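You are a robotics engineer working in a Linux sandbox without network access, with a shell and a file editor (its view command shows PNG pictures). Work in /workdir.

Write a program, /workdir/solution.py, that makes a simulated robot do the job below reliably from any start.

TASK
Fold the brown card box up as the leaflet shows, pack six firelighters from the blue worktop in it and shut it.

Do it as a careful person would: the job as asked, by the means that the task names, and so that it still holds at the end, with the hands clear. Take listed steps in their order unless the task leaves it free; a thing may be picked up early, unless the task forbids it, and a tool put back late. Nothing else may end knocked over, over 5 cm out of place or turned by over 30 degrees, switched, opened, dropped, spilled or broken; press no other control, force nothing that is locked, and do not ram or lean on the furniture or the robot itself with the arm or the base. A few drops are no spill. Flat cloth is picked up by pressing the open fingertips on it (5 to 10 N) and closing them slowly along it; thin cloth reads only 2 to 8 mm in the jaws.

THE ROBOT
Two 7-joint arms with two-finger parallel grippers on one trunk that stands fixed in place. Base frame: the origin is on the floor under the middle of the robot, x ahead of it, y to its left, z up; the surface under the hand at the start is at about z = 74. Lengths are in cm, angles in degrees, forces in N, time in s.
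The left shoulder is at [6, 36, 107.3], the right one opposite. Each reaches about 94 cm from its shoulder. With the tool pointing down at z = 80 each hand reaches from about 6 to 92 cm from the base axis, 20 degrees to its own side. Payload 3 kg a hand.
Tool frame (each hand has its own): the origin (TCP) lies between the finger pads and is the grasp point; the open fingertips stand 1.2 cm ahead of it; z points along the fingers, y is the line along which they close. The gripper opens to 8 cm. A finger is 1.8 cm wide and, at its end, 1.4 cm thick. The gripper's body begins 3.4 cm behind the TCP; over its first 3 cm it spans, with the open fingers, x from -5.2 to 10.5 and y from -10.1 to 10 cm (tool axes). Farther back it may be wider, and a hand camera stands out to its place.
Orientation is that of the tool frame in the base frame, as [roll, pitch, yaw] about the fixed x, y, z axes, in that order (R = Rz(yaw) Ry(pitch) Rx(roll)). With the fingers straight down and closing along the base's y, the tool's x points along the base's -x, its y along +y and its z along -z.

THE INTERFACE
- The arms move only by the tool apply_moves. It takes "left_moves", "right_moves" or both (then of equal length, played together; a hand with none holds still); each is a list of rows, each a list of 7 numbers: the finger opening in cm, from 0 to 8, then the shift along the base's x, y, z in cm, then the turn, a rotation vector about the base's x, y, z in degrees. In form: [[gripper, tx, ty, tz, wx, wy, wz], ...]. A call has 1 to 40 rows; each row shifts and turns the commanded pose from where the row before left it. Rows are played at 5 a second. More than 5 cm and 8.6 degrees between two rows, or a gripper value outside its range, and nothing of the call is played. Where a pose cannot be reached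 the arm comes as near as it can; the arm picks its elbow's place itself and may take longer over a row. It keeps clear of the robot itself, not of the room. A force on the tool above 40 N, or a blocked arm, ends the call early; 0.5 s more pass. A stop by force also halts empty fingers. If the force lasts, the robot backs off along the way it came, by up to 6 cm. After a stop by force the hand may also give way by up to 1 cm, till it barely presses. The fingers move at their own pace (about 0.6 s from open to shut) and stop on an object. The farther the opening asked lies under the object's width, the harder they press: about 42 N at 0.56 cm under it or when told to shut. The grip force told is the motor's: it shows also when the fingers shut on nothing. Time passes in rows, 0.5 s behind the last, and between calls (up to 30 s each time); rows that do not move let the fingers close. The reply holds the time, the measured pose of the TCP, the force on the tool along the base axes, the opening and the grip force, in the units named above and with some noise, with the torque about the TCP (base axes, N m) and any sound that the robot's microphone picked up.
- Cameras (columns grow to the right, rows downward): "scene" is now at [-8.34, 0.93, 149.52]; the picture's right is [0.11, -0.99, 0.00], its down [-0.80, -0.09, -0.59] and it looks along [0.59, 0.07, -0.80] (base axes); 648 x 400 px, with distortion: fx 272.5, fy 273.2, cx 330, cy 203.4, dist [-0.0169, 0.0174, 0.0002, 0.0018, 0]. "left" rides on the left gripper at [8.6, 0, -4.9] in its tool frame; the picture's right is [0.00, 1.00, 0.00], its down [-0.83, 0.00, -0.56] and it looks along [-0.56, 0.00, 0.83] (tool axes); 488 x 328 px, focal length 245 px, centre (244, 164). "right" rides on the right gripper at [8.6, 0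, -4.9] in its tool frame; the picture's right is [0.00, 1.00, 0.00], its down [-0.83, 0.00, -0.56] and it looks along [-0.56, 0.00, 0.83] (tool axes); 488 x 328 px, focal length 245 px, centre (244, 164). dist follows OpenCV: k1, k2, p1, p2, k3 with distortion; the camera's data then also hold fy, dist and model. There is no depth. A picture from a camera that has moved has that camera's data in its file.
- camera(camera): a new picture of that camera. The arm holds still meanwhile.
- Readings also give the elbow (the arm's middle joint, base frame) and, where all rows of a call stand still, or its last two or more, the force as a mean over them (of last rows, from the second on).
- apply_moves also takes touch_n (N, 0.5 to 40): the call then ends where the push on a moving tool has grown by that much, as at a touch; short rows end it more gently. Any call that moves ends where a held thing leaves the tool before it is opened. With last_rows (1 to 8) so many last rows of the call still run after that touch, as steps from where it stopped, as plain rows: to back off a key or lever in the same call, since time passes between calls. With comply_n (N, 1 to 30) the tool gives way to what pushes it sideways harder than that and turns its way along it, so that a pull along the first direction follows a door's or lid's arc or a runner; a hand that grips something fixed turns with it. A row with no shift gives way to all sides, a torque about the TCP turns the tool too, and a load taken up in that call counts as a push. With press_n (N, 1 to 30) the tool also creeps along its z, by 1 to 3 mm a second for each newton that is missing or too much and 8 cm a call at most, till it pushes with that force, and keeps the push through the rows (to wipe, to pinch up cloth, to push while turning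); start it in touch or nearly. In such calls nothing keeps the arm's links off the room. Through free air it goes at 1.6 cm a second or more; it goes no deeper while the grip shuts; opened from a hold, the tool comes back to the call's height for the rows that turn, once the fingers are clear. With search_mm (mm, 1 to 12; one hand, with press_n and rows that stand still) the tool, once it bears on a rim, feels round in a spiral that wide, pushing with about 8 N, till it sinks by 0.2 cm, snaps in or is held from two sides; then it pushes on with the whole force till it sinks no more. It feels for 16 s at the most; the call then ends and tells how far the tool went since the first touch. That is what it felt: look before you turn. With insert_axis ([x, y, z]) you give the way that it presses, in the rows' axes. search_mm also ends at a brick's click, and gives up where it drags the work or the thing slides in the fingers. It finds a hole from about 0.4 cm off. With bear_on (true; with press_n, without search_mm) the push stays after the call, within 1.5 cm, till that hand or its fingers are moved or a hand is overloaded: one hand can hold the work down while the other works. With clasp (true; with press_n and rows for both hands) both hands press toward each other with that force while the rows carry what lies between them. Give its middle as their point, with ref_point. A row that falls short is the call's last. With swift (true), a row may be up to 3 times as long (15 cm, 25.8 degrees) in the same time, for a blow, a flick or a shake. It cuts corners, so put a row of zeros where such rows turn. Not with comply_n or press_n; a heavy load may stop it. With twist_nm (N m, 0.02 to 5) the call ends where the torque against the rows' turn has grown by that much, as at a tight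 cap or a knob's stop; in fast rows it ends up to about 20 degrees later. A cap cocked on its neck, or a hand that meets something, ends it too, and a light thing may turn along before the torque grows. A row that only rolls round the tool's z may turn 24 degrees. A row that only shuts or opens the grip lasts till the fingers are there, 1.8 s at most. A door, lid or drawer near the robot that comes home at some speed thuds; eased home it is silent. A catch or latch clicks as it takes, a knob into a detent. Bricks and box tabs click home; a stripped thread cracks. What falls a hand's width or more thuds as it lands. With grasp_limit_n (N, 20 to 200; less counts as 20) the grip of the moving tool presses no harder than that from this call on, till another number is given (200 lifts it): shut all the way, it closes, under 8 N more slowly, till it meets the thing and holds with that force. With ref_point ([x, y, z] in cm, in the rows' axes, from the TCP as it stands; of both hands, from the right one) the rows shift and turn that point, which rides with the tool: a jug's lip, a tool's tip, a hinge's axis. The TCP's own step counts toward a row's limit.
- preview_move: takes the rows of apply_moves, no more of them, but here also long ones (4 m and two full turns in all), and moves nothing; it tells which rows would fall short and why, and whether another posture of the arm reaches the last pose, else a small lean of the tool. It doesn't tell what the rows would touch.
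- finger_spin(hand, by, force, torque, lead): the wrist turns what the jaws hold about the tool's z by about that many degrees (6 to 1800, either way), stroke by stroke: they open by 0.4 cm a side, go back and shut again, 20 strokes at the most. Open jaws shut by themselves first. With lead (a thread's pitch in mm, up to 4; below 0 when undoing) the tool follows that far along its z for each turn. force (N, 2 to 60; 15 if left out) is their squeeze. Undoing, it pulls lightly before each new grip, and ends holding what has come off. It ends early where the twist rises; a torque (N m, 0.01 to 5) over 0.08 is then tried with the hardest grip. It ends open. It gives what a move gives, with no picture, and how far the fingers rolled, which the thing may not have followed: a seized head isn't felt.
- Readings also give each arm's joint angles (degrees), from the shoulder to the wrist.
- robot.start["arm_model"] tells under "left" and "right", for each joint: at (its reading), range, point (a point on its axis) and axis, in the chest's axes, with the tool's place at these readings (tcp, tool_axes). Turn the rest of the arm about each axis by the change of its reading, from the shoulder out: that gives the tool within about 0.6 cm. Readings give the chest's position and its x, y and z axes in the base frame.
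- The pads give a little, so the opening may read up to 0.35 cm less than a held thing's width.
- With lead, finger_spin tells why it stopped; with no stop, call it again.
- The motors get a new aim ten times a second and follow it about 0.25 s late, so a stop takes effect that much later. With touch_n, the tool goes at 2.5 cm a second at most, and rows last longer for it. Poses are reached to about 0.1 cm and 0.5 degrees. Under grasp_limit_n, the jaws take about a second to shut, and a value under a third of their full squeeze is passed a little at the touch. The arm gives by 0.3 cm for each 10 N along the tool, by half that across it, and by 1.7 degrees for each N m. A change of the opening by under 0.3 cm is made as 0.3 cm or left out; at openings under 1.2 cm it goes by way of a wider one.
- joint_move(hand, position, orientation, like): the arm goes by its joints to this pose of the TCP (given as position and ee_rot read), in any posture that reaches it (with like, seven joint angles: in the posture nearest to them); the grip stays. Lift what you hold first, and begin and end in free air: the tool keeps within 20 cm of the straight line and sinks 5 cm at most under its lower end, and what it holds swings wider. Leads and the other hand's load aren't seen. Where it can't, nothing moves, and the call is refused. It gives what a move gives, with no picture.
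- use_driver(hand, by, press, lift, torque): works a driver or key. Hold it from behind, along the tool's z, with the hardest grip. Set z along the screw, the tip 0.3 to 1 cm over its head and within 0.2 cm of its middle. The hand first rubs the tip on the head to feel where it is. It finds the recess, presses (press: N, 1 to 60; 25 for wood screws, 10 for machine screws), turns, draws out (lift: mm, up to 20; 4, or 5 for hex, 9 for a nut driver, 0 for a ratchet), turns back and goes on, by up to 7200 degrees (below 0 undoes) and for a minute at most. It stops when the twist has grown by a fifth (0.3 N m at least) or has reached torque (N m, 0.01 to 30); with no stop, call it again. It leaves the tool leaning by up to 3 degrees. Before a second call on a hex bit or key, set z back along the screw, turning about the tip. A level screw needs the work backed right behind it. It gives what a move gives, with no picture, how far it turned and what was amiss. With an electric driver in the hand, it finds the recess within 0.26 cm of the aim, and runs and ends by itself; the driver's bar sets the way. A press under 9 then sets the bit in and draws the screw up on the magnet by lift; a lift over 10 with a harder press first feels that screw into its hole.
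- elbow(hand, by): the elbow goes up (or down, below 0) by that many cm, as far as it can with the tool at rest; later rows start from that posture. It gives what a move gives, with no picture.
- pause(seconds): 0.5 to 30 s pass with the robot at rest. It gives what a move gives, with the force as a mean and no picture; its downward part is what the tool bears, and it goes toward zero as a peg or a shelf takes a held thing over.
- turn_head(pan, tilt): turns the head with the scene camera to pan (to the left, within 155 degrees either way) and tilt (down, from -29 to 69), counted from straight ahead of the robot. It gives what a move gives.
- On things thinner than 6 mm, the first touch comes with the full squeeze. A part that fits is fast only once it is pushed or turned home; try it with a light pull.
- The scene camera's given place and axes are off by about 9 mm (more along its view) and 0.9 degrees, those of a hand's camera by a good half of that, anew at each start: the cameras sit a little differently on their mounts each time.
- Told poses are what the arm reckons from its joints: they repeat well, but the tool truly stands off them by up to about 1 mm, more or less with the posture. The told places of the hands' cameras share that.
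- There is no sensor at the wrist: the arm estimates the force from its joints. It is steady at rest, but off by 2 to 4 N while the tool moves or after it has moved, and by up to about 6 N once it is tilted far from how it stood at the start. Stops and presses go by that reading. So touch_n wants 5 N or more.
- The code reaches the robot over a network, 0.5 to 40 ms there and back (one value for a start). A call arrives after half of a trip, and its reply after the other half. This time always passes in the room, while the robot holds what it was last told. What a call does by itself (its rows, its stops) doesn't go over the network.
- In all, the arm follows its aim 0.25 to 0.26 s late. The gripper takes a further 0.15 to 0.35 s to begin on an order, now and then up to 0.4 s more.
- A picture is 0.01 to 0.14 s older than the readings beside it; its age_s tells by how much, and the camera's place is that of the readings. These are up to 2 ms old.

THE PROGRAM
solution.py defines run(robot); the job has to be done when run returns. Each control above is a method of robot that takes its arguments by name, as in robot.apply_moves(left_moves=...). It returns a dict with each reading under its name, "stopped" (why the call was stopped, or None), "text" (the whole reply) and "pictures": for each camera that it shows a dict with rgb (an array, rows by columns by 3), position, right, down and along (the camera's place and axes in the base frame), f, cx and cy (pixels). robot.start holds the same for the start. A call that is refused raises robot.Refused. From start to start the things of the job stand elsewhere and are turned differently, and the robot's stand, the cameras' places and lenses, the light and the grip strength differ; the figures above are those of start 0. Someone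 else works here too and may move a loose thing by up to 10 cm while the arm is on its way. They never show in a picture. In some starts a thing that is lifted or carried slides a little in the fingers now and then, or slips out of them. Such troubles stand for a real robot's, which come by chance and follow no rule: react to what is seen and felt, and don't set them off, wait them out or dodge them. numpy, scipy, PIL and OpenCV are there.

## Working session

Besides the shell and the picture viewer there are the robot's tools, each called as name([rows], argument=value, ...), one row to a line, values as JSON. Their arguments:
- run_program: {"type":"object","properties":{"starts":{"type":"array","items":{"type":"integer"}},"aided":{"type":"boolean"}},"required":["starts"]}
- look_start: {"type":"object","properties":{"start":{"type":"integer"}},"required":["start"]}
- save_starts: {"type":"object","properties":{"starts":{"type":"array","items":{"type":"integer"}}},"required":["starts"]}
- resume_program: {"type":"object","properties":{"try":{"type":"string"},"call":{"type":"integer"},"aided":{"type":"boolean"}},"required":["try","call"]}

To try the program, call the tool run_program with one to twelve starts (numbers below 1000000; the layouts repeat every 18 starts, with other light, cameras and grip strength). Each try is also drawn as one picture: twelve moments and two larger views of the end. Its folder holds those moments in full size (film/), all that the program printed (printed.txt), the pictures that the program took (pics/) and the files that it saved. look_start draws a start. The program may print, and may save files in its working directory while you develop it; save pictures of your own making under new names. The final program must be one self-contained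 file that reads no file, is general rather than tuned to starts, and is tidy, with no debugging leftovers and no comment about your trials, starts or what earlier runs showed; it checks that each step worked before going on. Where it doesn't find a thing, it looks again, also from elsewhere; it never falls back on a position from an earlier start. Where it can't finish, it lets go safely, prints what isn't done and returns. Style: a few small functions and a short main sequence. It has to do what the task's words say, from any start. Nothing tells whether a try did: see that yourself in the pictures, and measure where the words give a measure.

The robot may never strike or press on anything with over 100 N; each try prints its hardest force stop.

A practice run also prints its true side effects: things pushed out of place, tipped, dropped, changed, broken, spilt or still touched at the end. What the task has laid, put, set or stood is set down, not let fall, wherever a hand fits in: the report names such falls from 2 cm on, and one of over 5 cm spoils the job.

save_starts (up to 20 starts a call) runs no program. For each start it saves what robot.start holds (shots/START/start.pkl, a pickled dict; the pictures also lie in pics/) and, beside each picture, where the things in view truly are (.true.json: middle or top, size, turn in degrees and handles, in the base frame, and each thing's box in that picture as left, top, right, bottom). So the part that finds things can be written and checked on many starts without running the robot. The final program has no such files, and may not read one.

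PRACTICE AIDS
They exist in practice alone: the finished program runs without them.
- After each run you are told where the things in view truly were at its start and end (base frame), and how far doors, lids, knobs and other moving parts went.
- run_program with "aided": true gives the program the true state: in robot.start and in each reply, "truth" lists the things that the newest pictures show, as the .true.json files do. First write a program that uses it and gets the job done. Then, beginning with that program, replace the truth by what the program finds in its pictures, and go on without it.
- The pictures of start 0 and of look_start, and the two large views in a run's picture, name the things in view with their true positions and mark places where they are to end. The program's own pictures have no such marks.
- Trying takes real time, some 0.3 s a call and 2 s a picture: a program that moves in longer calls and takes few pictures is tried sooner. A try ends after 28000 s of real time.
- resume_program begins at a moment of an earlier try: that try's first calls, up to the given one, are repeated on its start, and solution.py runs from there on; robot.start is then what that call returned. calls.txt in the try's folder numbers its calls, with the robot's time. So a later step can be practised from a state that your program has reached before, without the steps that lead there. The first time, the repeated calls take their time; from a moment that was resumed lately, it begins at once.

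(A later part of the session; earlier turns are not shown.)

```bash
cd /workdir && sed -n 1,420p solution.py
```

```text
"""Fold a roll-end card box, pack six firelighters in it and shut it.

Lengths are in cm and angles in degrees. The box has its own frame: the origin lies on
the worktop under the middle of its base, u runs toward the lid and v to the left.
"""
from contextlib import suppress

import cv2
import numpy as np
from scipy.optimize import least_squares
from scipy.spatial.transform import Rotation

TABLE, CARD = 74.0, 0.3
DEPTH = 49   # of the worktop, from its front edge to the leaflet with its brown drawings
TIP, FINGER, HALF_FINGER = 1.22, 1.4, 0.88   # tips ahead of the TCP, thickness, half width
HANDS = ("left", "right")
SIGN = {"left": 1, "right": -1}
OTHER = {"left": "right", "right": "left"}


class Failed(Exception):
    """A step did not go as it should."""


# ---------------------------------------------------------------- geometry

def sin(a):
    return np.sin(np.radians(a))


def cos(a):
    return np.cos(np.radians(a))


def unit(a):
    return np.array([cos(a), sin(a)])


def heading(d):
    return np.degrees(np.arctan2(d[1], d[0]))


def wrap(a):
    return (a + 180) % 360 - 180


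def rx(a):
    return Rotation.from_euler("x", a, degrees=True)


def ry(a):
    return Rotation.from_euler("y", a, degrees=True)


def rz(a):
    return Rotation.from_euler("z", a, degrees=True)


def down(azimuth):
    """Fingers straight down, with the hand's camera toward the azimuth."""
    return rz(azimuth - 180) * ry(180)


def put(point, turn, opening, part=(0, 0, 0)):
    """The pose that brings a part of the tool, given in tool axes, to a point."""
    return np.array(point, float) - turn.apply(part), turn, opening


def raised(pose, by):
    return (pose[0] + (0, 0, by), *pose[1:])


def lean_and_azimuth(turn):
    z = turn.apply([0, 0, 1])
    axis = np.cross([0, 0, -1], z)
    size = np.linalg.norm(axis)
    lean = axis / max(size, 1e-9) * np.arctan2(size, -z[2])
    return lean, heading((Rotation.from_rotvec(-lean) * turn).apply([1, 0, 0]))


def from_shoulder(hand, point):
    return np.array([point[0] - 6, point[1] - 36 * SIGN[hand]])


def twist(hand, point, azimuth):
    """How far the wrist is wound up; it can go from about -25 to 295."""
    return (SIGN[hand] * (azimuth - heading(from_shoulder(hand, point))) + 45) % 360 - 45


class Frame:
    """An upright frame on the worktop."""

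    def __init__(self, x, y, yaw):
        self.origin, self.yaw, self.turn = np.array([x, y, TABLE]), yaw, rz(yaw)

    def __call__(self, *point):
        return self.origin + self.turn.apply(point)

    def put(self, point, turn, opening, part=(0, 0, 0)):
        return put(self(*point), self.turn * turn, opening, part)

    def moved(self, pose, *by):
        return (pose[0] + self.turn.apply(by), *pose[1:])


# ---------------------------------------------------------------- arms

class Arms:
    """Moves the hands along ways: lists of poses (position, orientation, opening)."""

    def __init__(self, robot):
        self.robot, self.reply, self.clicks = robot, robot.start, 0
        self.aim = {hand: (*self.pose(hand), 8) for hand in HANDS}

    def call(self, control, **arguments):
        try:
            reply = getattr(self.robot, control)(**arguments)
        except self.robot.Refused as refusal:
            raise Failed(f"the robot refused a call: {refusal}") from refusal
        self.reply = {**self.reply, **reply}
        self.clicks += sum(line.count("click") for line in reply["text"].splitlines()
                           if line.startswith("heard"))
        return reply

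    def pose(self, hand):
        return (np.array(self.reply[hand + "_position"], float),
                Rotation.from_euler("xyz", self.reply[hand + "_ee_rot"], degrees=True))

    def force(self, hand):
        return np.array(self.reply[hand + "_wrist_force"])

    def width(self, hand):
        return self.reply[hand + "_grip_width"]

    def take_stock(self, *hands):
        """Go on from where the hands really are."""
        for hand in hands:
            self.aim[hand] = (*self.pose(hand), self.aim[hand][2])

    def rows(self, hand, way, step, turn):
        rows = []
        for goal in way:
            shift = goal[0] - self.aim[hand][0]
            spin = (goal[1] * self.aim[hand][1].inv()).as_rotvec(degrees=True)
            n = int(max(np.linalg.norm(shift) / step, np.linalg.norm(spin) / turn) - 1e-6) + 1
            rows += [[float(x) for x in (goal[2], *shift / n, *spin / n)]] * n
            self.aim[hand] = goal
        return rows

    def move(self, ways, step=4.5, turn=8, **options):
        """Play the ways from the last aim on; tell why that stopped, if it did."""
        rows = {hand: self.rows(hand, way, step, turn) for hand, way in ways.items()}
        n = max(map(len, rows.values()))
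        for played in rows.values():
            played += [[played[-1][0], 0, 0, 0, 0, 0, 0]] * (n - len(played))
        for i in range(0, n, 40):
            moves = {hand + "_moves": played[i:i + 40] for hand, played in rows.items()}
            if self.call("apply_moves", **moves, **options)["stopped"]:
                self.take_stock(*HANDS)
                return self.reply["stopped"]
        return None

    def work(self, ways, step=4.5, turn=8, **options):
        """Play ways that nothing should stop."""
        stopped = self.move(ways, step, turn, **options)
        if stopped:
            raise Failed(stopped)

    def is_at(self, hand, goal):
        position, turn = self.pose(hand)
        return (np.linalg.norm(position - goal[0]) < 0.6
                and np.degrees((turn * goal[1].inv()).magnitude()) < 5)

    def go(self, ways, step=4.5):
        """Move through free air and make sure that the hands arrive."""
        for _ in range(2):
            self.take_stock(*ways)
            self.work(ways, step)
            if all(self.is_at(hand, way[-1]) for hand, way in ways.items()):
                return
            ways = {hand: way[-1:] for hand, way in ways.items()}
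        raise Failed("a hand could not get to its place")

    def travel(self, goals, height=95):
        """Go up, across and down, winding the wrists the way they can go."""
        ways = {}
        for hand, goal in goals.items():
            start, turn = self.pose(hand)
            out = from_shoulder(hand, start)   # the arm cannot rise close by its shoulder
            start[:2] += out * max(34 / np.linalg.norm(out) - 1, 0)
            start[2] = max(start[2], height)
            end = np.array([*goal[0][:2], max(goal[0][2], height)])
            (lean0, azimuth0), (lean1, azimuth1) = lean_and_azimuth(turn), lean_and_azimuth(goal[1])
            twist0, twist1 = twist(hand, start, azimuth0), twist(hand, end, azimuth1)
            ways[hand] = [(start, turn, self.aim[hand][2])]
            for t in np.linspace(0, 1, 2 + int(abs(twist1 - twist0) / 60))[1:]:
                point = start + t * (end - start)
                azimuth = (heading(from_shoulder(hand, point))
                           + SIGN[hand] * (twist0 + t * (twist1 - twist0)))
                lean = Rotation.from_rotvec(lean0 + t * (lean1 - lean0))
                ways[hand].append((point, lean * down(azimuth), goal[2]))
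            ways[hand].append(goal)
        self.go(ways)

    def rest(self):
        """Take the hands aside. Where the joints find no way there, try another height."""
        for height in (101, 108, 97):
            homes = {hand: put([52, 40 * s, height], down(90 * s), 8) for hand, s in SIGN.items()}
            for hands in (HANDS, ["left"], ["right"]):
                if not all(self.is_at(hand, homes[hand]) for hand in hands):
                    with suppress(Failed):
                        self.travel({hand: homes[hand] for hand in hands})
            if min(self.pose(hand)[0][2] for hand in HANDS) < TABLE + 11:
                raise Failed("a hand cannot leave the worktop")
            for hand, home in homes.items():
                with suppress(Failed):
                    self.unwind(hand, home)
            if not any(self.wound_up(hand, home) for hand, home in homes.items()):
                return

    def wound_up(self, hand, home):
        """Whether the arm is short of its home, or there in a posture that has drifted."""
        joints = self.reply[hand + "_joint angles"]
        return abs(joints[0] - joints[2]) > 20 or not self.is_at(hand, home)

    def unwind(self, hand, home):
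        if self.wound_up(hand, home):
            self.call("joint_move", hand=hand, position=home[0].tolist(),
                      orientation=home[1].as_euler("xyz", degrees=True).tolist(),
                      like=[0, 0, 0, 130, 0, 50, -90])
            self.take_stock(hand)

    def grip(self, hand, opening, rows=2, **options):
        return self.move({hand: [(*self.aim[hand][:2], opening)] * rows}, **options)

    def pinch(self, hand, force, least=0.1, most=0.7):
        """Shut the jaws and make sure that they hold something of the expected width."""
        self.work({hand: [(*self.aim[hand][:2], 0)] * 3}, grasp_limit_n=force)
        if not least < self.width(hand) < most:
            raise Failed("the fingers missed their hold")

    def press(self, hand, force, **options):
        """Bear on what lies just under the fingers, gently at first."""
        self.grip(hand, self.aim[hand][2], 6, press_n=6)
        for _ in range(3):
            self.take_stock(hand)
            if not self.grip(hand, self.aim[hand][2], 8, press_n=force, **options):
                return self.take_stock(hand)
        raise Failed("a hand could not bear on the box")

    def let_go(self):
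        """Loosen both hands, draw them back along their fingers and take them aside."""
        self.take_stock(*HANDS)
        ways = {}
        for hand in HANDS:
            position, turn = self.pose(hand)
            opening = min(self.width(hand) + 2.2, 8) if self.width(hand) > 0.15 else 0
            ways[hand] = [(position, turn, opening)] * 4
            ways[hand].append((position - turn.apply([0, 0, 5]), turn, opening))
        self.move(ways, 1.5)
        self.rest()

    def wait(self, seconds):
        self.call("pause", seconds=seconds)


# ---------------------------------------------------------------- the box

def mirrored(half):
    return half + [(u, -v) for u, v in reversed(half)]


def panels():
    """Name: (parent, a point of the crease, outward direction, outline in the flat blank)."""
    table = {
        "base": (None, (0, 0), 0, mirrored([(-7.16, 9.15), (7.17, 9.15)])),
        "front": ("base", (-7.16, 0), 180, mirrored([(-11.06, 9.15), (-7.16, 9.15)])),
        "top": ("front", (-11.06, 0), 180, mirrored([(-11.71, 8.7), (-11.06, 8.7)])),
        "inner": ("top", (-11.71, 0), 180, mirrored([(-15.3, 8.7), (-11.71, 8.7)])),
        "back": ("base", (7.17, 0), 0, mirrored([(7.17, 9.15), (11.1, 9.15)])),
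        "lid": ("back", (11.05, 0), 0, mirrored([(11.05, 8.75), (24.39, 8.75)])),
        "flap": ("lid", (24.39, 0), 0, mirrored([(24.39, 8.15), (27.43, 7.05)])),
    }
    for side, s in SIGN.items():
        for name, parent, (u, v), outward, outline in (
            (" side", "base", (0, 9.15), 90,
             [(-6.83, 9.15), (6.83, 9.15), (6.83, 13.05), (-6.83, 13.05)]),
            (" front ear", side + " side", (-6.83, 11), 180,
             [(-6.83, 9.4), (-6.83, 12.85), (-9.7, 12.85), (-11.75, 11.9), (-11.75, 9.4)]),
            (" back ear", side + " side", (6.83, 11), 0,
             [(6.83, 9.4), (6.83, 12.85), (9.55, 12.85), (11.55, 11.8), (11.55, 9.4)]),
            (" wing", "lid", (19.5, 8.7), 90,
             [(11.8, 8.7), (12.6, 10.1), (13.8, 11.1), (15.3, 11.7), (22.5, 11.7), (23.7, 8.7)]),
            (" tab", "inner", (0, 0), 0, [(-15.6, 3.2), (-15.6, 6.7), (-15.3, 6.7), (-15.3, 3.2)]),
        ):
            table[side + name] = (parent, (u, s * v), s * outward, [(a, s * b) for a, b in outline])
    return table


PANELS = panels()
SLABS = {name: np.array([(u, v, z) for z in (0, CARD) for u, v in panel[3]])
         for name, panel in PANELS.items()}
FOLDS = [name for name in PANELS if name != "base" and "tab" not in name]


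def placings(box):
    """Every panel's turn and shift, for a box given by x, y, yaw and its fold angles."""
    placed = {None: (rz(box["yaw"]).as_matrix(), np.array([box["x"], box["y"], TABLE]))}
    for name, (parent, hinge, outward, _) in PANELS.items():
        axis = np.array([sin(outward), -cos(outward), 0])
        fold = cv2.Rodrigues(axis * np.radians(box.get(name, 0)))[0]
        pivot = np.array([*hinge, CARD / 2])
        turn, shift = placed[parent]
        placed[name] = turn @ fold, shift + turn @ (pivot - fold @ pivot)
    return placed


def corners(box):
    placed = placings(box)
    return [SLABS[name] @ placed[name][0].T + placed[name][1] for name in PANELS]


# ---------------------------------------------------------------- pictures

def thick(mask, size):
    """What is left of a mask without its slivers."""
    return cv2.erode(mask.astype("u1"), np.ones((size, size))) > 0


class View:
    """One picture. The mount is how far its camera sits off the place that is told."""

    def __init__(self, camera, picture, mount, edge):
        self.camera, self.picture, self.mount, self.edge = camera, picture, mount, edge
        rgb = picture["rgb"] if camera == "scene" else picture["rgb"][:224]   # not the fingers
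        rgb = cv2.GaussianBlur(rgb.astype("f4"), (0, 0), 0.7)
        hue, glare = (rgb[..., 0] - rgb[..., 2]) / (rgb.sum(2) + 20), rgb[..., 0] > 225
        worktop = np.median(rgb[hue < np.percentile(hue, 12)], axis=0)
        rgb *= worktop.mean() / worktop
        self.warmth, self.light = rgb[..., 0] - rgb[..., 2], rgb.sum(2)
        self.hue = self.warmth / (self.light + 20)   # grey 0.08, card 0.23, firelighter 0.33
        self.blue = (self.hue < 0.04) & (self.light > 0.4 * worktop.sum()) & ~glare
        self.brown = self.hue > 0.15
        self.card = self.brown & thick(~thick(self.hue > 0.29, 3), 7) & self.nearer(edge + DEPTH)

    def nearer(self, x):
        """The pixels whose rays reach the height of the worktop before they get to x."""
        told, (rows, columns) = self.picture, np.indices(self.hue.shape)
        rays = np.dstack([columns - told["cx"], rows - told["cy"], 0 * rows + told["f"]])
        rays = rays @ np.array([told["right"], told["down"], told["along"]])
        eye = told["position"]
        return rays[..., 0] * (eye[2] - TABLE) < -rays[..., 2] * (x - eye[0])

    def project(self, points, mount=None):
        told, mount = self.picture, self.mount if mount is None else mount
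        axes = np.array([told["right"], told["down"], told["along"]], float)
        local = (points - np.array(told["position"])) @ axes.T - mount[:3]
        local = local @ cv2.Rodrigues(np.radians(mount[3:]))[0]
        flat = local[..., :2] / np.maximum(local[..., 2:], 1)
        k1, k2, p1, p2, _ = told.get("dist", [0] * 5)
        r2 = np.minimum((flat ** 2).sum(-1, keepdims=True), 4)
        flat = flat * (1 + k1 * r2 + k2 * r2 ** 2 + 2 * flat @ [[p2], [p1]]) + r2 * [p2, p1]
        return flat * [told["f"], told.get("fy", told["f"])] + [told["cx"], told["cy"]]

    def read(self, image, pixels):
        pixels = pixels.astype("f4")
        return cv2.remap(image.astype("f4"), pixels[..., 0], pixels[..., 1], cv2.INTER_LINEAR)

    def plan(self, xs, ys, height):
        """The pixels of a level grid."""
        grid = np.stack(np.meshgrid(xs, ys, TABLE + height, indexing="ij"), -1)
        return self.project(grid[:, :, 0])

    def draw(self, solids):
        mask = np.zeros(self.hue.shape, "u1")
        for solid in solids:
            hull = cv2.convexHull((self.project(solid) * 16).astype("i4"))
            cv2.fillConvexPoly(mask, hull, 1, shift=4)
        return mask > 0

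    def misfit(self, solids):
        """The pixels that gainsay the solids' being there."""
        return np.where(self.draw(solids), ~self.brown, self.card)

    def shows(self, solids):
        drawn = self.draw(solids)
        wrong = thick(self.misfit(solids), 5) & ~thick(~drawn, 21)
        return wrong.sum() < 0.004 * drawn.sum()

    def shade(self, solids):
        """How much shaded card, less lit card, there is where the solids would be."""
        darker = np.where(self.brown, 1 - self.light / np.median(self.light[self.card]), 0)
        return (darker - 0.12)[self.draw(solids)].sum()

    def outline(self, solids):
        """Points on the outer rim of the solids: pairs of corners, shares and normals."""
        pairs, shares, first = [], [], 0
        pixels = self.project(np.concatenate(solids))
        for solid in solids:
            hull = first + cv2.convexHull(pixels[first:first + len(solid)].astype("f4"),
                                          returnPoints=False)[:, 0]
            for a, b in zip(hull, np.roll(hull, -1)):
                n = int(min(np.linalg.norm(pixels[b] - pixels[a]), 600) / 4)
                pairs += [(a, b)] * n
                shares += [(i + 0.5) / n for i in range(n)]
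            first += len(solid)
        pairs, shares = np.array(pairs, int).reshape(-1, 2), np.array(shares)[:, None]
        along = pixels[pairs[:, 1]] - pixels[pairs[:, 0]]
        normals = along[:, ::-1] * [1, -1] / np.linalg.norm(along, axis=1, keepdims=True)
        points = pixels[pairs[:, 0]] + shares * along
        beyond = points[:, None] + normals[:, None] * [[2], [4]]
        free = self.read(self.draw(solids), beyond).max(1) < 0.1
        return pairs[free], shares[free], normals[free], points[free]

    def rim(self, points, normals, reach):
        """How far along each normal brown gives way to something else, and whether it does."""
        steps = np.arange(-reach - 2, reach + 2.1, 0.5)
        lines = points[:, None] + normals[:, None] * steps[:, None]
        warmth, hue = self.read(self.warmth, lines), self.read(self.hue, lines)
        inside = self.read(np.ones_like(self.hue), lines).min(1) > 0.99
```

run_program(starts=[144,145,146,147,148,149,150,151,152,153,154,155])

```text
start 144: the program ran to its end; ended at 1642 s after 858 calls; force stops 1, the hardest at 40 N; side effects: none; picture: runs/087_start144/film.png
truly, at the start (base frame, cm): brown card box middle [46.7, -3.9, 74.1], turned -89.0 degrees; firelighter middle [53.0, 23.6, 75.3], turned 40.0 degrees; brown card box inside top [46.9, -3.9, 74.3], turned -89.0 degrees; firelighter middle [55.4, -31.6, 75.3], turned 83.0 degrees; firelighter middle [44.1, 21.4, 75.3], turned -89.0 degrees; firelighter middle [40.4, 34.0, 75.3], turned -60.0 degrees; firelighter middle [42.8, -21.9, 75.3], turned 54.0 degrees; firelighter middle [52.6, -22.6, 75.3], turned 177.0 degrees; brown card box right back ear middle [55.9, -14.8, 74.1], turned to 0.0 degrees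 (shut 90.0, open 0.0); brown card box right side middle [46.8, -15.0, 74.1], turned to 0.0 degrees (shut 90.0, open 0.0); brown card box left side middle [46.6, 7.3, 74.1], turned to 0.0 degrees (shut 90.0, open 0.0); brown card box right lid wing middle [64.8, -13.8, 74.1], turned to 0.0 degrees (shut 90.0, open 0.0); brown card box left back ear middle [55.6, 7.3, 74.1], turned to 0.0 degrees (shut 90.0, open 0.0); brown card box back wall middle [55.8, -3.7, 74.1], turned to -0.0 degrees (shut 90.0, open 0.0); brown card box left front ear middle [37.3, 7.1, 74.1], turned to 0.0 degrees (shut 90.0, open 0.0); brown card box right front ear middle [37.6, -15.1, 74.1], turned to 0.0 degrees (shut 90.0, open 0.0)
truly, at the end (base frame, cm): brown card box inside top [44.7, 5.8, 74.3], turned 180.0 degrees; brown card box wall top middle [44.8, 12.8, 78.1], turned to 86.3 degrees (shut 90.0, open 0.0); brown card box front wall middle [44.8, 13.2, 76.1], turned to 89.2 degrees (shut 90.0, open 0.0); brown card box inner wall middle [44.8, 12.5, 76.2], turned to 92.6 degrees (shut 90.0, open 0.0); brown card box lid flap middle [44.8, 12.0, 76.6], turned to 86.4 degrees (shut 90.0, open 0.0); brown card box left side middle [53.9, 5.9, 76.1], turned to 89.3 degrees (shut 90.0, open 0.0); brown card box lid middle [44.7, 5.3, 78.1], turned to 92.8 degrees (shut 90.0, open 0.0); brown card box right lid wing middle [36.1, 5.6, 76.7], turned to 93.8 degrees (shut 90.0, open 0.0)
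truly, parts that move: brown card box right back ear turns from 90 (shut) to 0 (open) degrees: 0 at the start, -28.5 to 139.2 on the way, 89.2 at the end; brown card box right side turns from 90 (shut) to 0 (open) degrees: 0 at the start, 0 to 148.2 on the way, 88.9 at the end; brown card box left side turns from 90 (shut) to 0 (open) degrees: 0 at the start, 0 to 154.8 on the way, 89.3 at the end; brown card box right lid wing turns from 90 (shut) to 0 (open) degrees: 0 at the start, 0 to 158 on the way, 93.8 at the end; brown card box left back ear turns from 90 (shut) to 0 (open) degrees: 0 at the start, -52.2 to 139.9 on the way, 89.2 at the end; brown card box back wall turns from 90 (shut) to 0 (open) degrees: -0 at the start, -0.5 to 90.6 on the way, 86.7 at the end; brown card box left front ear turns from 90 (shut) to 0 (open) degrees: 0 at the start, -51.8 to 139 on the way, 89.5 at the end; brown card box right front ear turns from 90 (shut) to 0 (open) degrees: 0 at the start, -27.9 to 139.4 on the way, 89.5 at the end
The box is folded, packed and shut.

start 145: the program ran to its end; ended at 1695 s after 871 calls; force stops 1, the hardest at 40 N; side effects: none; picture: runs/087_start145/film.png
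truly, at the start (base frame, cm): brown card box middle [46.3, -0.4, 74.1], turned -125.0 degrees; firelighter middle [37.2, 35.0, 75.3], turned -6.0 degrees; brown card box inside top [46.5, -0.5, 74.3], turned -125.0 degrees; firelighter middle [37.4, 24.2, 75.3], turned -78.0 degrees; firelighter middle [58.5, -30.3, 75.3], turned 84.0 degrees; firelighter middle [50.2, -28.5, 75.3], turned 168.0 degrees; firelighter middle [32.3, -26.0, 75.3], turned 84.0 degrees; firelighter middle [45.2, 28.1, 75.3], turned 3.0 degrees; brown card box right lid wing middle [55.3, -19.0, 74.1], turned to 0.0 degrees (shut 90.0, open 0.0); brown card box lid flap middle [67.6, -15.1, 74.1], turned to 0.0 degrees (shut 90.0, open 0.0); brown card box lid middle [60.9, -10.5, 74.1], turned to 0.0 degrees (shut 90.0, open 0.0); brown card box left front ear middle [45.0, 14.0, 74.1], turned to 0.0 degrees (shut 90.0, open 0.0); brown card box left side middle [52.7, 8.8, 74.1], turned to 0.0 degrees (shut 90.0, open 0.0); brown card box right back ear middle [47.4, -14.6, 74.1], turned to 0.0 degrees (shut 90.0, open 0.0); leaflet middle [86.1, -11.1, 87.3], turned -97.0 degrees; brown card box back wall middle [53.8, -5.6, 74.1], turned to -0.0 degrees (shut 90.0, open 0.0)
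truly, at the end (base frame, cm): brown card box middle [45.0, 5.9, 74.1], turned -180.0 degrees; brown card box inside top [45.0, 5.7, 74.3], turned -180.0 degrees; brown card box wall top middle [45.0, 12.7, 78.1], turned to 86.3 degrees (shut 90.0, open 0.0); brown card box front wall middle [45.0, 13.1, 76.1], turned to 89.2 degrees (shut 90.0, open 0.0); brown card box inner wall middle [45.0, 12.4, 76.2], turned to 92.7 degrees (shut 90.0, open 0.0); brown card box lid flap middle [45.0, 11.9, 76.6], turned to 86.0 degrees (shut 90.0, open 0.0); brown card box left side middle [54.2, 5.9, 76.1], turned to 89.3 degrees (shut 90.0, open 0.0); brown card box lid middle [45.0, 5.2, 78.1], turned to 93.1 degrees (shut 90.0, open 0.0)
truly, parts that move: brown card box right lid wing turns from 90 (shut) to 0 (open) degrees: 0 at the start, 0 to 158.2 on the way, 93.6 at the end; brown card box lid flap turns from 90 (shut) to 0 (open) degrees: 0 at the start, 0 to 118 on the way, 86 at the end; brown card box lid turns from 90 (shut) to 0 (open) degrees: 0 at the start, -0.6 to 93.2 on the way, 93.1 at the end; brown card box left front ear turns from 90 (shut) to 0 (open) degrees: 0 at the start, -28.7 to 138.4 on the way, 89.5 at the end; brown card box left side turns from 90 (shut) to 0 (open) degrees: 0 at the start, 0 to 148.5 on the way, 89.3 at the end; brown card box right back ear turns from 90 (shut) to 0 (open) degrees: 0 at the start, -30.2 to 141.8 on the way, 89.2 at the end; brown card box back wall turns from 90 (shut) to 0 (open) degrees: -0 at the start, -0.2 to 90.6 on the way, 86.7 at the end; brown card box right side turns from 90 (shut) to 0 (open) degrees: 0 at the start, 0 to 148.6 on the way, 89.1 at the end
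raising the right side: stopped in row 1 (right hand): the force on the tool passed its limit at 40 N (the readings are from after the stop); the commanded pose is now the measured one
The box is folded, packed and shut.

start 146: the program ran to its end; ended at 1597 s after 829 calls; force stops 0; side effects: none; picture: runs/087_start146/film.png
truly, at the start (base frame, cm): brown card box middle [60.9, 5.2, 74.1], turned -72.0 degrees; firelighter middle [51.8, 25.0, 75.3], turned -93.0 degrees; brown card box inside top [61.1, 5.3, 74.3], turned -72.0 degrees; firelighter middle [68.0, 23.0, 75.3], turned 10.0 degrees; firelighter middle [51.7, -29.8, 75.3], turned 122.0 degrees; firelighter middle [76.9, -24.0, 75.3], turned 140.0 degrees; firelighter middle [54.6, -19.5, 75.3], turned 68.0 degrees; firelighter middle [62.2, 30.8, 75.3], turned -58.0 degrees; brown card box left back ear middle [66.0, 18.6, 74.1], turned to 0.0 degrees (shut 90.0, open 0.0); brown card box left side middle [57.4, 15.8, 74.1], turned to 0.0 degrees (shut 90.0, open 0.0); brown card box left lid wing middle [74.8, 20.5, 74.1], turned to 0.0 degrees (shut 90.0, open 0.0); brown card box left front ear middle [48.7, 12.9, 74.1], turned to 0.0 degrees (shut 90.0, open 0.0); brown card box back wall middle [69.6, 8.1, 74.1], turned to -0.0 degrees (shut 90.0, open 0.0); brown card box right front ear middle [55.6, -8.2, 74.1], turned to 0.0 degrees (shut 90.0, open 0.0); brown card box lid middle [77.8, 10.8, 74.1], turned to 0.0 degrees (shut 90.0, open 0.0); brown card box right side middle [64.4, -5.3, 74.1], turned to 0.0 degrees (shut 90.0, open 0.0)
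truly, at the end (base frame, cm): brown card box inside top [53.9, 6.0, 74.3], turned 180.0 degrees; brown card box wall top middle [53.9, 13.0, 78.1], turned to 83.9 degrees (shut 90.0, open 0.0); brown card box front wall middle [53.9, 13.4, 76.1], turned to 89.2 degrees (shut 90.0, open 0.0); brown card box inner wall middle [53.9, 12.6, 76.2], turned to 95.0 degrees (shut 90.0, open 0.0); brown card box lid flap middle [53.9, 12.2, 76.6], turned to 86.3 degrees (shut 90.0, open 0.0); brown card box lid middle [53.9, 5.5, 78.1], turned to 92.8 degrees (shut 90.0, open 0.0); brown card box right lid wing middle [45.3, 5.8, 76.7], turned to 94.4 degrees (shut 90.0, open 0.0); brown card box right side middle [44.7, 6.2, 76.1], turned to 89.2 degrees (shut 90.0, open 0.0); brown card box left side middle [63.0, 6.1, 76.1], turned to 90.4 degrees (shut 90.0, open 0.0)
truly, parts that move: brown card box left back ear turns from 90 (shut) to 0 (open) degrees: 0 at the start, -38.7 to 141 on the way, 89.3 at the end; brown card box left side turns from 90 (shut) to 0 (open) degrees: 0 at the start, 0 to 150.9 on the way, 90.4 at the end; brown card box left lid wing turns from 90 (shut) to 0 (open) degrees: 0 at the start, 0 to 153 on the way, 90.1 at the end; brown card box left front ear turns from 90 (shut) to 0 (open) degrees: 0 at the start, -38.1 to 139.5 on the way, 89.5 at the end; brown card box back wall turns from 90 (shut) to 0 (open) degrees: -0 at the start, -0.4 to 90.6 on the way, 86.7 at the end; brown card box right front ear turns from 90 (shut) to 0 (open) degrees: 0 at the start, -21.7 to 139.8 on the way, 89.5 at the end; brown card box lid turns from 90 (shut) to 0 (open) degrees: 0 at the start, -0.6 to 92.8 on the way, 92.8 at the end; brown card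 box right side turns from 90 (shut) to 0 (open) degrees: 0 at the start, 0 to 145.6 on the way, 89.2 at the end
The box is folded, packed and shut.

start 147: the program ran to its end; ended at 1725 s after 899 calls; force stops 2, the hardest at 40 N; side effects: none; picture: runs/087_start147/film.png
truly, at the start (base frame, cm): brown card box middle [49.4, -4.7, 74.1], turned 70.0 degrees; firelighter middle [49.4, 20.2, 75.3], turned -69.0 degrees; brown card box inside top [49.2, -4.6, 74.3], turned 70.0 degrees; firelighter middle [66.7, 19.2, 75.3], turned 3.0 degrees; firelighter middle [67.5, -15.4, 75.3], turned 150.0 degrees; firelighter middle [40.8, -25.5, 75.3], turned 81.0 degrees; firelighter middle [38.8, -34.0, 75.3], turned 102.0 degrees; firelighter middle [60.4, 31.1, 75.3], turned -47.0 degrees; brown card box left side middle [45.6, -15.2, 74.1], turned to 0.0 degrees (shut 90.0, open 0.0); brown card box left front ear middle [54.3, -18.3, 74.1], turned to 0.0 degrees (shut 90.0, open 0.0); brown card box left back ear middle [37.1, -12.1, 74.1], turned to 0.0 degrees (shut 90.0, open 0.0); brown card box front wall middle [58.0, -7.8, 74.1], turned to -0.0 degrees (shut 90.0, open 0.0); brown card box wall top middle [60.1, -8.6, 74.1], turned to -0.0 degrees (shut 90.0, open 0.0); brown card box inner wall middle [62.2, -9.3, 74.1], turned to 0.0 degrees (shut 90.0, open 0.0); brown card box back wall middle [40.8, -1.6, 74.1], turned to -0.0 degrees (shut 90.0, open 0.0); brown card box left lid wing middle [29.0, -8.2, 74.1], turned to 0.0 degrees (shut 90.0, open 0.0)
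truly, at the end (base frame, cm): brown card box inside top [44.9, 6.4, 74.3], turned 179.0 degrees; brown card box wall top middle [45.0, 13.4, 78.1], turned to 86.1 degrees (shut 90.0, open 0.0); brown card box front wall middle [45.0, 13.7, 76.1], turned to 89.2 degrees (shut 90.0, open 0.0); brown card box inner wall middle [45.0, 13.0, 76.2], turned to 92.8 degrees (shut 90.0, open 0.0); brown card box lid flap middle [45.0, 12.6, 76.6], turned to 86.1 degrees (shut 90.0, open 0.0); brown card box lid middle [44.9, 5.8, 78.1], turned to 93.0 degrees (shut 90.0, open 0.0); brown card box left side middle [54.1, 6.4, 76.1], turned to 89.8 degrees (shut 90.0, open 0.0); brown card box right lid wing middle [36.3, 6.2, 76.6], turned to 93.0 degrees (shut 90.0, open 0.0); brown card box right side middle [35.7, 6.7, 76.1], turned to 88.9 degrees (shut 90.0, open 0.0)
truly, parts that move: brown card box left side turns from 90 (shut) to 0 (open) degrees: 0 at the start, 0 to 152.6 on the way, 89.8 at the end; brown card box left front ear turns from 90 (shut) to 0 (open) degrees: 0 at the start, -44.2 to 141 on the way, 89.5 at the end; brown card box left back ear turns from 90 (shut) to 0 (open) degrees: 0 at the start, -44.7 to 139.1 on the way, 89.2 at the end; brown card box front wall turns from 90 (shut) to 0 (open) degrees: -0 at the start, -0.1 to 90.7 on the way, 89.2 at the end; brown card box wall top turns from 90 (shut) to 0 (open) degrees: -0 at the start, -0.1 to 98.4 on the way, 86.1 at the end; brown card box inner wall turns from 90 (shut) to 0 (open) degrees: 0 at the start, 0 to 108.2 on the way, 92.8 at the end; brown card box back wall turns from 90 (shut) to 0 (open) degrees: -0 at the start, -0.6 to 90.6 on the way, 86.7 at the end; brown card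 box left lid wing turns from 90 (shut) to 0 (open) degrees: 0 at the start, 0 to 159.6 on the way, 90.1 at the end
moving the box: stopped in row 14 (left hand): the force on the tool passed its limit at 40 N (the readings are from after the stop); the commanded pose is now the measured one
raising the left side: stopped in row 1 (right hand): the force on the tool passed its limit at 40 N (the readings are from after the stop); the commanded pose is now the measured one
The box is folded, packed and shut.

start 148: the program ran to its end; ended at 1641 s after 857 calls; force stops 2, the hardest at 40 N; side effects: none; picture: runs/087_start148/film.png
truly, at the start (base frame, cm): brown card box middle [50.7, 4.7, 74.1], turned -70.0 degrees; firelighter middle [46.5, 28.1, 75.3], turned -120.0 degrees; brown card box inside top [50.9, 4.7, 74.3], turned -70.0 degrees; firelighter middle [65.4, 29.4, 75.3], turned -4.0 degrees; firelighter middle [41.3, -16.6, 75.3], turned 78.0 degrees; firelighter middle [55.2, -16.5, 75.3], turned 135.0 degrees; firelighter middle [45.9, 43.0, 75.3], turned -59.0 degrees; firelighter middle [48.1, -24.5, 75.3], turned 71.0 degrees; brown card box left lid wing middle [64.1, 20.4, 74.1], turned to 0.0 degrees (shut 90.0, open 0.0); brown card box left back ear middle [55.4, 18.2, 74.1], turned to 0.0 degrees (shut 90.0, open 0.0); brown card box right front ear middle [45.9, -8.9, 74.1], turned to 0.0 degrees (shut 90.0, open 0.0); brown card box right side middle [54.6, -5.7, 74.1], turned to 0.0 degrees (shut 90.0, open 0.0); brown card box left side middle [46.9, 15.1, 74.1], turned to 0.0 degrees (shut 90.0, open 0.0); brown card box lid middle [67.4, 10.8, 74.1], turned to 0.0 degrees (shut 90.0, open 0.0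); brown card box right back ear middle [63.1, -2.6, 74.1], turned to 0.0 degrees (shut 90.0, open 0.0); brown card box back wall middle [59.3, 7.8, 74.1], turned to -0.0 degrees (shut 90.0, open 0.0)
truly, at the end (base frame, cm): brown card box inside top [44.9, 6.1, 74.3], turned 180.0 degrees; brown card box wall top middle [44.9, 13.1, 78.1], turned to 85.0 degrees (shut 90.0, open 0.0); brown card box front wall middle [44.9, 13.4, 76.1], turned to 89.2 degrees (shut 90.0, open 0.0); brown card box inner wall middle [44.9, 12.7, 76.2], turned to 93.9 degrees (shut 90.0, open 0.0); brown card box lid flap middle [44.9, 12.3, 76.6], turned to 86.2 degrees (shut 90.0, open 0.0); brown card box lid middle [44.9, 5.5, 78.1], turned to 92.9 degrees (shut 90.0, open 0.0); brown card box left side middle [54.1, 6.2, 76.1], turned to 89.4 degrees (shut 90.0, open 0.0); brown card box right lid wing middle [36.3, 5.8, 76.6], turned to 93.0 degrees (shut 90.0, open 0.0)
truly, parts that move: brown card box left lid wing turns from 90 (shut) to 0 (open) degrees: 0 at the start, 0 to 157 on the way, 89.9 at the end; brown card box left back ear turns from 90 (shut) to 0 (open) degrees: 0 at the start, -30.9 to 139.8 on the way, 89.2 at the end; brown card box right front ear turns from 90 (shut) to 0 (open) degrees: 0 at the start, -28.8 to 139.8 on the way, 89.5 at the end; brown card box right side turns from 90 (shut) to 0 (open) degrees: 0 at the start, 0 to 148.4 on the way, 89 at the end; brown card box left side turns from 90 (shut) to 0 (open) degrees: 0 at the start, 0 to 148.9 on the way, 89.4 at the end; brown card box lid turns from 90 (shut) to 0 (open) degrees: 0 at the start, -0.7 to 92.9 on the way, 92.9 at the end; brown card box right back ear turns from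 90 (shut) to 0 (open) degrees: 0 at the start, -29.5 to 140.1 on the way, 89.2 at the end; brown card box back wall turns from 90 (shut) to 0 (open) degrees: -0 at the start, -0.8 to 90.6 on the way, 86.7 at the end
raising the left side: stopped in row 1 (right hand): the force on the tool passed its limit at 40 N (the readings are from after the stop); the commanded pose is now the measured one
The box is folded, packed and shut.

start 149: the program ran to its end; ended at 1644 s after 846 calls; force stops 0; side effects: none; picture: runs/087_start149/film.png
truly, at the start (base frame, cm): brown card box middle [49.6, 12.4, 74.1], turned -109.0 degrees; firelighter middle [54.6, 40.4, 75.3], turned -25.0 degrees; brown card box inside top [49.7, 12.3, 74.3], turned -109.0 degrees; firelighter middle [43.0, -6.9, 75.3], turned 58.0 degrees; firelighter middle [63.8, 30.2, 75.3], turned 50.0 degrees; firelighter middle [42.1, 31.7, 75.3], turned -68.0 degrees; firelighter middle [58.3, -9.6, 75.3], turned 127.0 degrees; firelighter middle [49.3, -25.5, 75.3], turned 105.0 degrees; brown card box right back ear middle [54.5, -1.0, 74.1], turned to 0.0 degrees (shut 90.0, open 0.0); brown card box right side middle [45.9, 1.9, 74.1], turned to 0.0 degrees (shut 90.0, open 0.0); brown card box right lid wing middle [63.3, -3.1, 74.1], turned to 0.0 degrees (shut 90.0, open 0.0); brown card box left front ear middle [44.5, 25.9, 74.1], turned to 0.0 degrees (shut 90.0, open 0.0); brown card box back wall middle [58.2, 9.4, 74.1], turned to -0.0 degrees (shut 90.0, open 0.0); brown card box left side middle [53.2, 22.9, 74.1], turned to 0.0 degrees (shut 90.0, open 0.0); brown card box right front ear middle [37.2, 4.9, 74.1], turned to 0.0 degrees (shut 90.0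, open 0.0); brown card box lid middle [66.3, 6.6, 74.1], turned to 0.0 degrees (shut 90.0, open 0.0)
truly, at the end (base frame, cm): brown card box inside top [44.8, 5.9, 74.3], turned 180.0 degrees; brown card box wall top middle [44.9, 13.0, 78.1], turned to 86.4 degrees (shut 90.0, open 0.0); brown card box front wall middle [44.9, 13.3, 76.1], turned to 89.2 degrees (shut 90.0, open 0.0); brown card box inner wall middle [44.9, 12.6, 76.2], turned to 92.5 degrees (shut 90.0, open 0.0); brown card box lid flap middle [44.9, 12.1, 76.5], turned to 86.0 degrees (shut 90.0, open 0.0); brown card box lid middle [44.8, 5.4, 78.1], turned to 93.2 degrees (shut 90.0, open 0.0); brown card box left side middle [54.0, 6.0, 76.1], turned to 89.2 degrees (shut 90.0, open 0.0)
truly, parts that move: brown card box right back ear turns from 90 (shut) to 0 (open) degrees: 0 at the start, -32.2 to 140 on the way, 89.2 at the end; brown card box right side turns from 90 (shut) to 0 (open) degrees: 0 at the start, 0 to 149.2 on the way, 89.1 at the end; brown card box right lid wing turns from 90 (shut) to 0 (open) degrees: 0 at the start, 0 to 155.7 on the way, 92.4 at the end; brown card box left front ear turns from 90 (shut) to 0 (open) degrees: 0 at the start, -29.8 to 138.9 on the way, 89.5 at the end; brown card box back wall turns from 90 (shut) to 0 (open) degrees: -0 at the start, -0.4 to 90.6 on the way, 86.7 at the end; brown card box left side turns from 90 (shut) to 0 (open) degrees: 0 at the start, 0 to 148.8 on the way, 89.2 at the end; brown card box right front ear turns from 90 (shut) to 0 (open) degrees: 0 at the start, -31.5 to 140 on the way, 89.5 at the end; brown card box lid turns from 90 (shut) to 0 (open) degrees: 0 at the start, -0.7 to 93.2 on the way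, 93.2 at the end
The box is folded, packed and shut.

start 150: the program ran to its end; ended at 1672 s after 843 calls; force stops 0; side effects: none; picture: runs/087_start150/film.png
truly, at the start (base frame, cm): brown card box middle [53.0, -2.3, 74.1], turned -71.0 degrees; firelighter middle [63.0, 18.0, 75.3], turned 10.0 degrees; brown card box inside top [53.1, -2.2, 74.3], turned -71.0 degrees; firelighter middle [50.6, 16.1, 75.3], turned -88.0 degrees; firelighter middle [63.6, 24.9, 75.3], turned -76.0 degrees; firelighter middle [75.6, -21.0, 75.3], turned 178.0 degrees; firelighter middle [50.5, -23.9, 75.3], turned 73.0 degrees; firelighter middle [44.3, -31.2, 75.3], turned 84.0 degrees; brown card box left back ear middle [57.8, 11.2, 74.1], turned to 0.0 degrees (shut 90.0, open 0.0); brown card box left lid wing middle [66.5, 13.3, 74.1], turned to 0.0 degrees (shut 90.0, open 0.0); brown card box left side middle [49.3, 8.2, 74.1], turned to 0.0 degrees (shut 90.0, open 0.0); brown card box back wall middle [61.6, 0.7, 74.1], turned to -0.0 degrees (shut 90.0, open 0.0); brown card box lid middle [69.7, 3.6, 74.1], turned to 0.0 degrees (shut 90.0, open 0.0); brown card box left front ear middle [40.6, 5.1, 74.1], turned to 0.0 degrees (shut 90.0, open 0.0); brown card box right front ear middle [48.0, -15.8, 74.1], turned to 0.0 degrees (shut 90.0, open 0.0); brown card box lid flap middle [77.4, 6.3, 74.1], turned to 0.0 degrees (shut 90.0, open 0.0)
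truly, at the end (base frame, cm): brown card box inside top [48.9, 5.7, 74.3], turned -180.0 degrees; brown card box wall top middle [48.9, 12.8, 78.1], turned to 86.1 degrees (shut 90.0, open 0.0); brown card box front wall middle [48.9, 13.1, 76.1], turned to 89.2 degrees (shut 90.0, open 0.0); brown card box inner wall middle [48.9, 12.4, 76.2], turned to 92.8 degrees (shut 90.0, open 0.0); brown card box lid flap middle [48.9, 11.9, 76.6], turned to 86.2 degrees (shut 90.0, open 0.0); brown card box lid middle [48.9, 5.2, 78.1], turned to 92.9 degrees (shut 90.0, open 0.0); brown card box left side middle [58.1, 5.9, 76.1], turned to 89.7 degrees (shut 90.0, open 0.0); brown card box right lid wing middle [40.3, 5.4, 76.6], turned to 92.5 degrees (shut 90.0, open 0.0); brown card box right side middle [39.7, 5.9, 76.1], turned to 88.9 degrees (shut 90.0, open 0.0)
truly, parts that move: brown card box left back ear turns from 90 (shut) to 0 (open) degrees: 0 at the start, -40.4 to 140.2 on the way, 89.2 at the end; brown card box left lid wing turns from 90 (shut) to 0 (open) degrees: 0 at the start, 0 to 158.2 on the way, 90.1 at the end; brown card box left side turns from 90 (shut) to 0 (open) degrees: 0 at the start, 0 to 151.4 on the way, 89.7 at the end; brown card box back wall turns from 90 (shut) to 0 (open) degrees: -0 at the start, -0.3 to 90.6 on the way, 86.7 at the end; brown card box lid turns from 90 (shut) to 0 (open) degrees: 0 at the start, -0.7 to 92.9 on the way, 92.9 at the end; brown card box left front ear turns from 90 (shut) to 0 (open) degrees: 0 at the start, -39.8 to 139.8 on the way, 89.5 at the end; brown card box right front ear turns from 90 (shut) to 0 (open) degrees: 0 at the start, -30.7 to 139.4 on the way, 89.5 at the end; brown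 card box lid flap turns from 90 (shut) to 0 (open) degrees: 0 at the start, 0 to 117.7 on the way, 86.2 at the end
The box is folded, packed and shut.

start 151: the program ran to its end; ended at 1640 s after 843 calls; force stops 0; side effects: none; picture: runs/087_start151/film.png
truly, at the start (base frame, cm): brown card box middle [50.7, -0.8, 74.1], turned -89.0 degrees; firelighter middle [53.0, 22.3, 75.3], turned 29.0 degrees; brown card box inside top [50.9, -0.8, 74.3], turned -89.0 degrees; firelighter middle [38.4, -24.3, 75.3], turned 92.0 degrees; firelighter middle [43.3, 19.4, 75.3], turned -62.0 degrees; firelighter middle [65.6, -23.8, 75.3], turned -169.0 degrees; firelighter middle [38.0, -33.2, 75.3], turned 148.0 degrees; firelighter middle [37.5, 27.9, 75.3], turned -32.0 degrees; brown card box right back ear middle [59.9, -11.8, 74.1], turned to 0.0 degrees (shut 90.0, open 0.0); brown card box right side middle [50.9, -12.0, 74.1], turned to 0.0 degrees (shut 90.0, open 0.0); brown card box right lid wing middle [68.9, -10.7, 74.1], turned to 0.0 degrees (shut 90.0, open 0.0); brown card box right front ear middle [41.7, -12.1, 74.1], turned to 0.0 degrees (shut 90.0, open 0.0); brown card box back wall middle [59.9, -0.7, 74.1], turned to -0.0 degrees (shut 90.0, open 0.0); brown card box lid middle [68.5, -0.6, 74.1], turned to 0.0 degrees (shut 90.0, open 0.0); brown card box left back ear middle [59.6, 10.4, 74.1], turned to 0.0 degrees (shut 90.0, open 0.0); brown card box left lid wing middle [68.6, 9.6, 74.1], turned to 0.0 degrees (shut 90.0, open 0.0)
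truly, at the end (base frame, cm): brown card box inside top [45.1, 6.1, 74.3], turned -180.0 degrees; brown card box wall top middle [45.0, 13.1, 78.1], turned to 85.3 degrees (shut 90.0, open 0.0); brown card box front wall middle [45.0, 13.4, 76.1], turned to 89.2 degrees (shut 90.0, open 0.0); brown card box inner wall middle [45.0, 12.7, 76.2], turned to 93.6 degrees (shut 90.0, open 0.0); brown card box lid flap middle [45.0, 12.3, 76.5], turned to 88.4 degrees (shut 90.0, open 0.0); brown card box lid middle [45.1, 5.7, 78.1], turned to 91.3 degrees (shut 90.0, open 0.0); brown card box left side middle [54.2, 6.3, 76.1], turned to 90.5 degrees (shut 90.0, open 0.0); brown card box right lid wing middle [36.4, 5.9, 76.6], turned to 93.0 degrees (shut 90.0, open 0.0); brown card box right side middle [35.9, 6.2, 76.1], turned to 88.8 degrees (shut 90.0, open 0.0)
truly, parts that move: brown card box right back ear turns from 90 (shut) to 0 (open) degrees: 0 at the start, -25.2 to 139 on the way, 89.4 at the end; brown card box right side turns from 90 (shut) to 0 (open) degrees: 0 at the start, 0 to 146.7 on the way, 88.8 at the end; brown card box right lid wing turns from 90 (shut) to 0 (open) degrees: 0 at the start, 0 to 156.5 on the way, 93 at the end; brown card box right front ear turns from 90 (shut) to 0 (open) degrees: 0 at the start, -24.7 to 140.2 on the way, 89.5 at the end; brown card box back wall turns from 90 (shut) to 0 (open) degrees: -0 at the start, -0.4 to 90.6 on the way, 88.6 at the end; brown card box lid turns from 90 (shut) to 0 (open) degrees: 0 at the start, -0.6 to 91.3 on the way, 91.3 at the end; brown card box left back ear turns from 90 (shut) to 0 (open) degrees: 0 at the start, -47 to 140.1 on the way, 89.4 at the end; brown card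 box left lid wing turns from 90 (shut) to 0 (open) degrees: 0 at the start, 0 to 157.2 on the way, 90.2 at the end
The box is folded, packed and shut.

start 152: the program ran to its end; ended at 1634 s after 832 calls; force stops 1, the hardest at 40 N; side effects: none; picture: runs/087_start152/film.png
truly, at the start (base frame, cm): brown card box middle [47.5, -12.0, 74.1], turned -86.0 degrees; firelighter middle [51.2, -34.1, 75.3], turned 177.0 degrees; brown card box inside top [47.7, -12.0, 74.3], turned -86.0 degrees; firelighter middle [43.8, -31.4, 75.3], turned 69.0 degrees; firelighter middle [38.1, 9.4, 75.3], turned -52.0 degrees; firelighter middle [55.9, 7.3, 75.3], turned -18.0 degrees; firelighter middle [38.0, -41.0, 75.3], turned 79.0 degrees; firelighter middle [37.2, 20.0, 75.3], turned -52.0 degrees; brown card box left back ear middle [55.7, -0.3, 74.1], turned to 0.0 degrees (shut 90.0, open 0.0); brown card box left side middle [46.7, -0.9, 74.1], turned to 0.0 degrees (shut 90.0, open 0.0); brown card box left lid wing middle [64.7, -0.5, 74.1], turned to 0.0 degrees (shut 90.0, open 0.0); brown card box right back ear middle [57.3, -22.4, 74.1], turned to 0.0 degrees (shut 90.0, open 0.0); brown card box back wall middle [56.6, -11.3, 74.1], turned to -0.0 degrees (shut 90.0, open 0.0); brown card box right side middle [48.3, -23.1, 74.1], turned to 0.0 degrees (shut 90.0, open 0.0); brown card box left front ear middle [37.5, -1.6, 74.1], turned to 0.0 degrees (shut 90.0, open 0.0); brown card box lid middle [65.2, -10.7, 74.1], turned to 0.0 degrees (shut 90.0, open 0.0)
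truly, at the end (base frame, cm): brown card box inside top [44.8, 5.6, 74.3], turned -179.0 degrees; brown card box wall top middle [44.7, 12.7, 78.1], turned to 86.9 degrees (shut 90.0, open 0.0); brown card box front wall middle [44.7, 13.0, 76.1], turned to 89.2 degrees (shut 90.0, open 0.0); brown card box inner wall middle [44.7, 12.3, 76.2], turned to 92.0 degrees (shut 90.0, open 0.0); brown card box lid flap middle [44.7, 11.8, 76.6], turned to 86.3 degrees (shut 90.0, open 0.0); brown card box left side middle [53.9, 5.9, 76.1], turned to 91.1 degrees (shut 90.0, open 0.0); brown card box lid middle [44.8, 5.1, 78.1], turned to 92.8 degrees (shut 90.0, open 0.0)
truly, parts that move: brown card box left back ear turns from 90 (shut) to 0 (open) degrees: 0 at the start, -29.6 to 140.4 on the way, 89.3 at the end; brown card box left side turns from 90 (shut) to 0 (open) degrees: 0 at the start, 0 to 148.5 on the way, 91.1 at the end; brown card box left lid wing turns from 90 (shut) to 0 (open) degrees: 0 at the start, 0 to 158.5 on the way, 89.9 at the end; brown card box right back ear turns from 90 (shut) to 0 (open) degrees: 0 at the start, -34.1 to 139.3 on the way, 89.2 at the end; brown card box back wall turns from 90 (shut) to 0 (open) degrees: -0 at the start, -0.3 to 90.6 on the way, 86.7 at the end; brown card box right side turns from 90 (shut) to 0 (open) degrees: 0 at the start, 0 to 149.7 on the way, 88.9 at the end; brown card box left front ear turns from 90 (shut) to 0 (open) degrees: 0 at the start, -28.9 to 138.8 on the way, 89.5 at the end; brown card box lid turns from 90 (shut) to 0 (open) degrees: 0 at the start, -0.6 to 92.9 on the way, 92.8 at the end
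The box is folded, packed and shut.

start 153: the program ran to its end; ended at 1638 s after 843 calls; force stops 0; side effects: none; picture: runs/087_start153/film.png
truly, at the start (base frame, cm): brown card box middle [48.0, -7.9, 74.1], turned -91.0 degrees; firelighter middle [53.5, 17.8, 75.3], turned -3.0 degrees; brown card box inside top [48.2, -7.9, 74.3], turned -91.0 degrees; firelighter middle [34.3, 18.5, 75.3], turned -32.0 degrees; firelighter middle [42.8, 11.0, 75.3], turned -101.0 degrees; firelighter middle [34.5, -40.5, 75.3], turned 128.0 degrees; firelighter middle [45.5, -29.5, 75.3], turned 167.0 degrees; firelighter middle [35.5, -32.3, 75.3], turned 89.0 degrees; brown card box right side middle [47.8, -19.0, 74.1], turned to 0.0 degrees (shut 90.0, open 0.0); brown card box right back ear middle [56.8, -19.2, 74.1], turned to 0.0 degrees (shut 90.0, open 0.0); brown card box right front ear middle [38.5, -18.8, 74.1], turned to 0.0 degrees (shut 90.0, open 0.0); brown card box left lid wing middle [66.2, 1.8, 74.1], turned to 0.0 degrees (shut 90.0, open 0.0); brown card box left back ear middle [57.3, 3.0, 74.1], turned to 0.0 degrees (shut 90.0, open 0.0); brown card box left side middle [48.3, 3.2, 74.1], turned to 0.0 degrees (shut 90.0, open 0.0); brown card box right lid wing middle [65.8, -18.5, 74.1], turned to 0.0 degrees (shut 90.0, open 0.0); brown card box lid middle [65.7, -8.3, 74.1], turned to 0.0 degrees (shut 90.0, open 0.0)
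truly, at the end (base frame, cm): brown card box inside top [45.0, 6.2, 74.3], turned -179.0 degrees; brown card box wall top middle [44.9, 13.2, 78.1], turned to 86.3 degrees (shut 90.0, open 0.0); brown card box front wall middle [44.9, 13.5, 76.1], turned to 89.2 degrees (shut 90.0, open 0.0); brown card box inner wall middle [44.9, 12.8, 76.2], turned to 92.6 degrees (shut 90.0, open 0.0); brown card box lid flap middle [44.9, 12.4, 76.6], turned to 87.2 degrees (shut 90.0, open 0.0); brown card box left side middle [54.1, 6.4, 76.1], turned to 90.2 degrees (shut 90.0, open 0.0); brown card box lid middle [45.0, 5.7, 78.1], turned to 92.2 degrees (shut 90.0, open 0.0); brown card box right lid wing middle [36.4, 5.8, 76.6], turned to 94.5 degrees (shut 90.0, open 0.0); brown card box right side middle [35.8, 6.2, 76.1], turned to 88.9 degrees (shut 90.0, open 0.0)
truly, parts that move: brown card box right side turns from 90 (shut) to 0 (open) degrees: 0 at the start, 0 to 149.4 on the way, 88.9 at the end; brown card box right back ear turns from 90 (shut) to 0 (open) degrees: 0 at the start, -33.3 to 139.1 on the way, 89.3 at the end; brown card box right front ear turns from 90 (shut) to 0 (open) degrees: 0 at the start, -32.7 to 140.2 on the way, 89.5 at the end; brown card box left lid wing turns from 90 (shut) to 0 (open) degrees: 0 at the start, 0 to 159 on the way, 90.3 at the end; brown card box left back ear turns from 90 (shut) to 0 (open) degrees: 0 at the start, -27.8 to 139.7 on the way, 89.3 at the end; brown card box left side turns from 90 (shut) to 0 (open) degrees: 0 at the start, 0 to 148 on the way, 90.2 at the end; brown card box right lid wing turns from 90 (shut) to 0 (open) degrees: 0 at the start, 0 to 159 on the way, 94.5 at the end; brown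 card box lid turns from 90 (shut) to 0 (open) degrees: 0 at the start, -0.7 to 92.2 on the way, 92.2 at the end
The box is folded, packed and shut.

start 154: the program ran to its end; ended at 1756 s after 920 calls; force stops 3, the hardest at 40 N; side effects: none; picture: runs/087_start154/film.png
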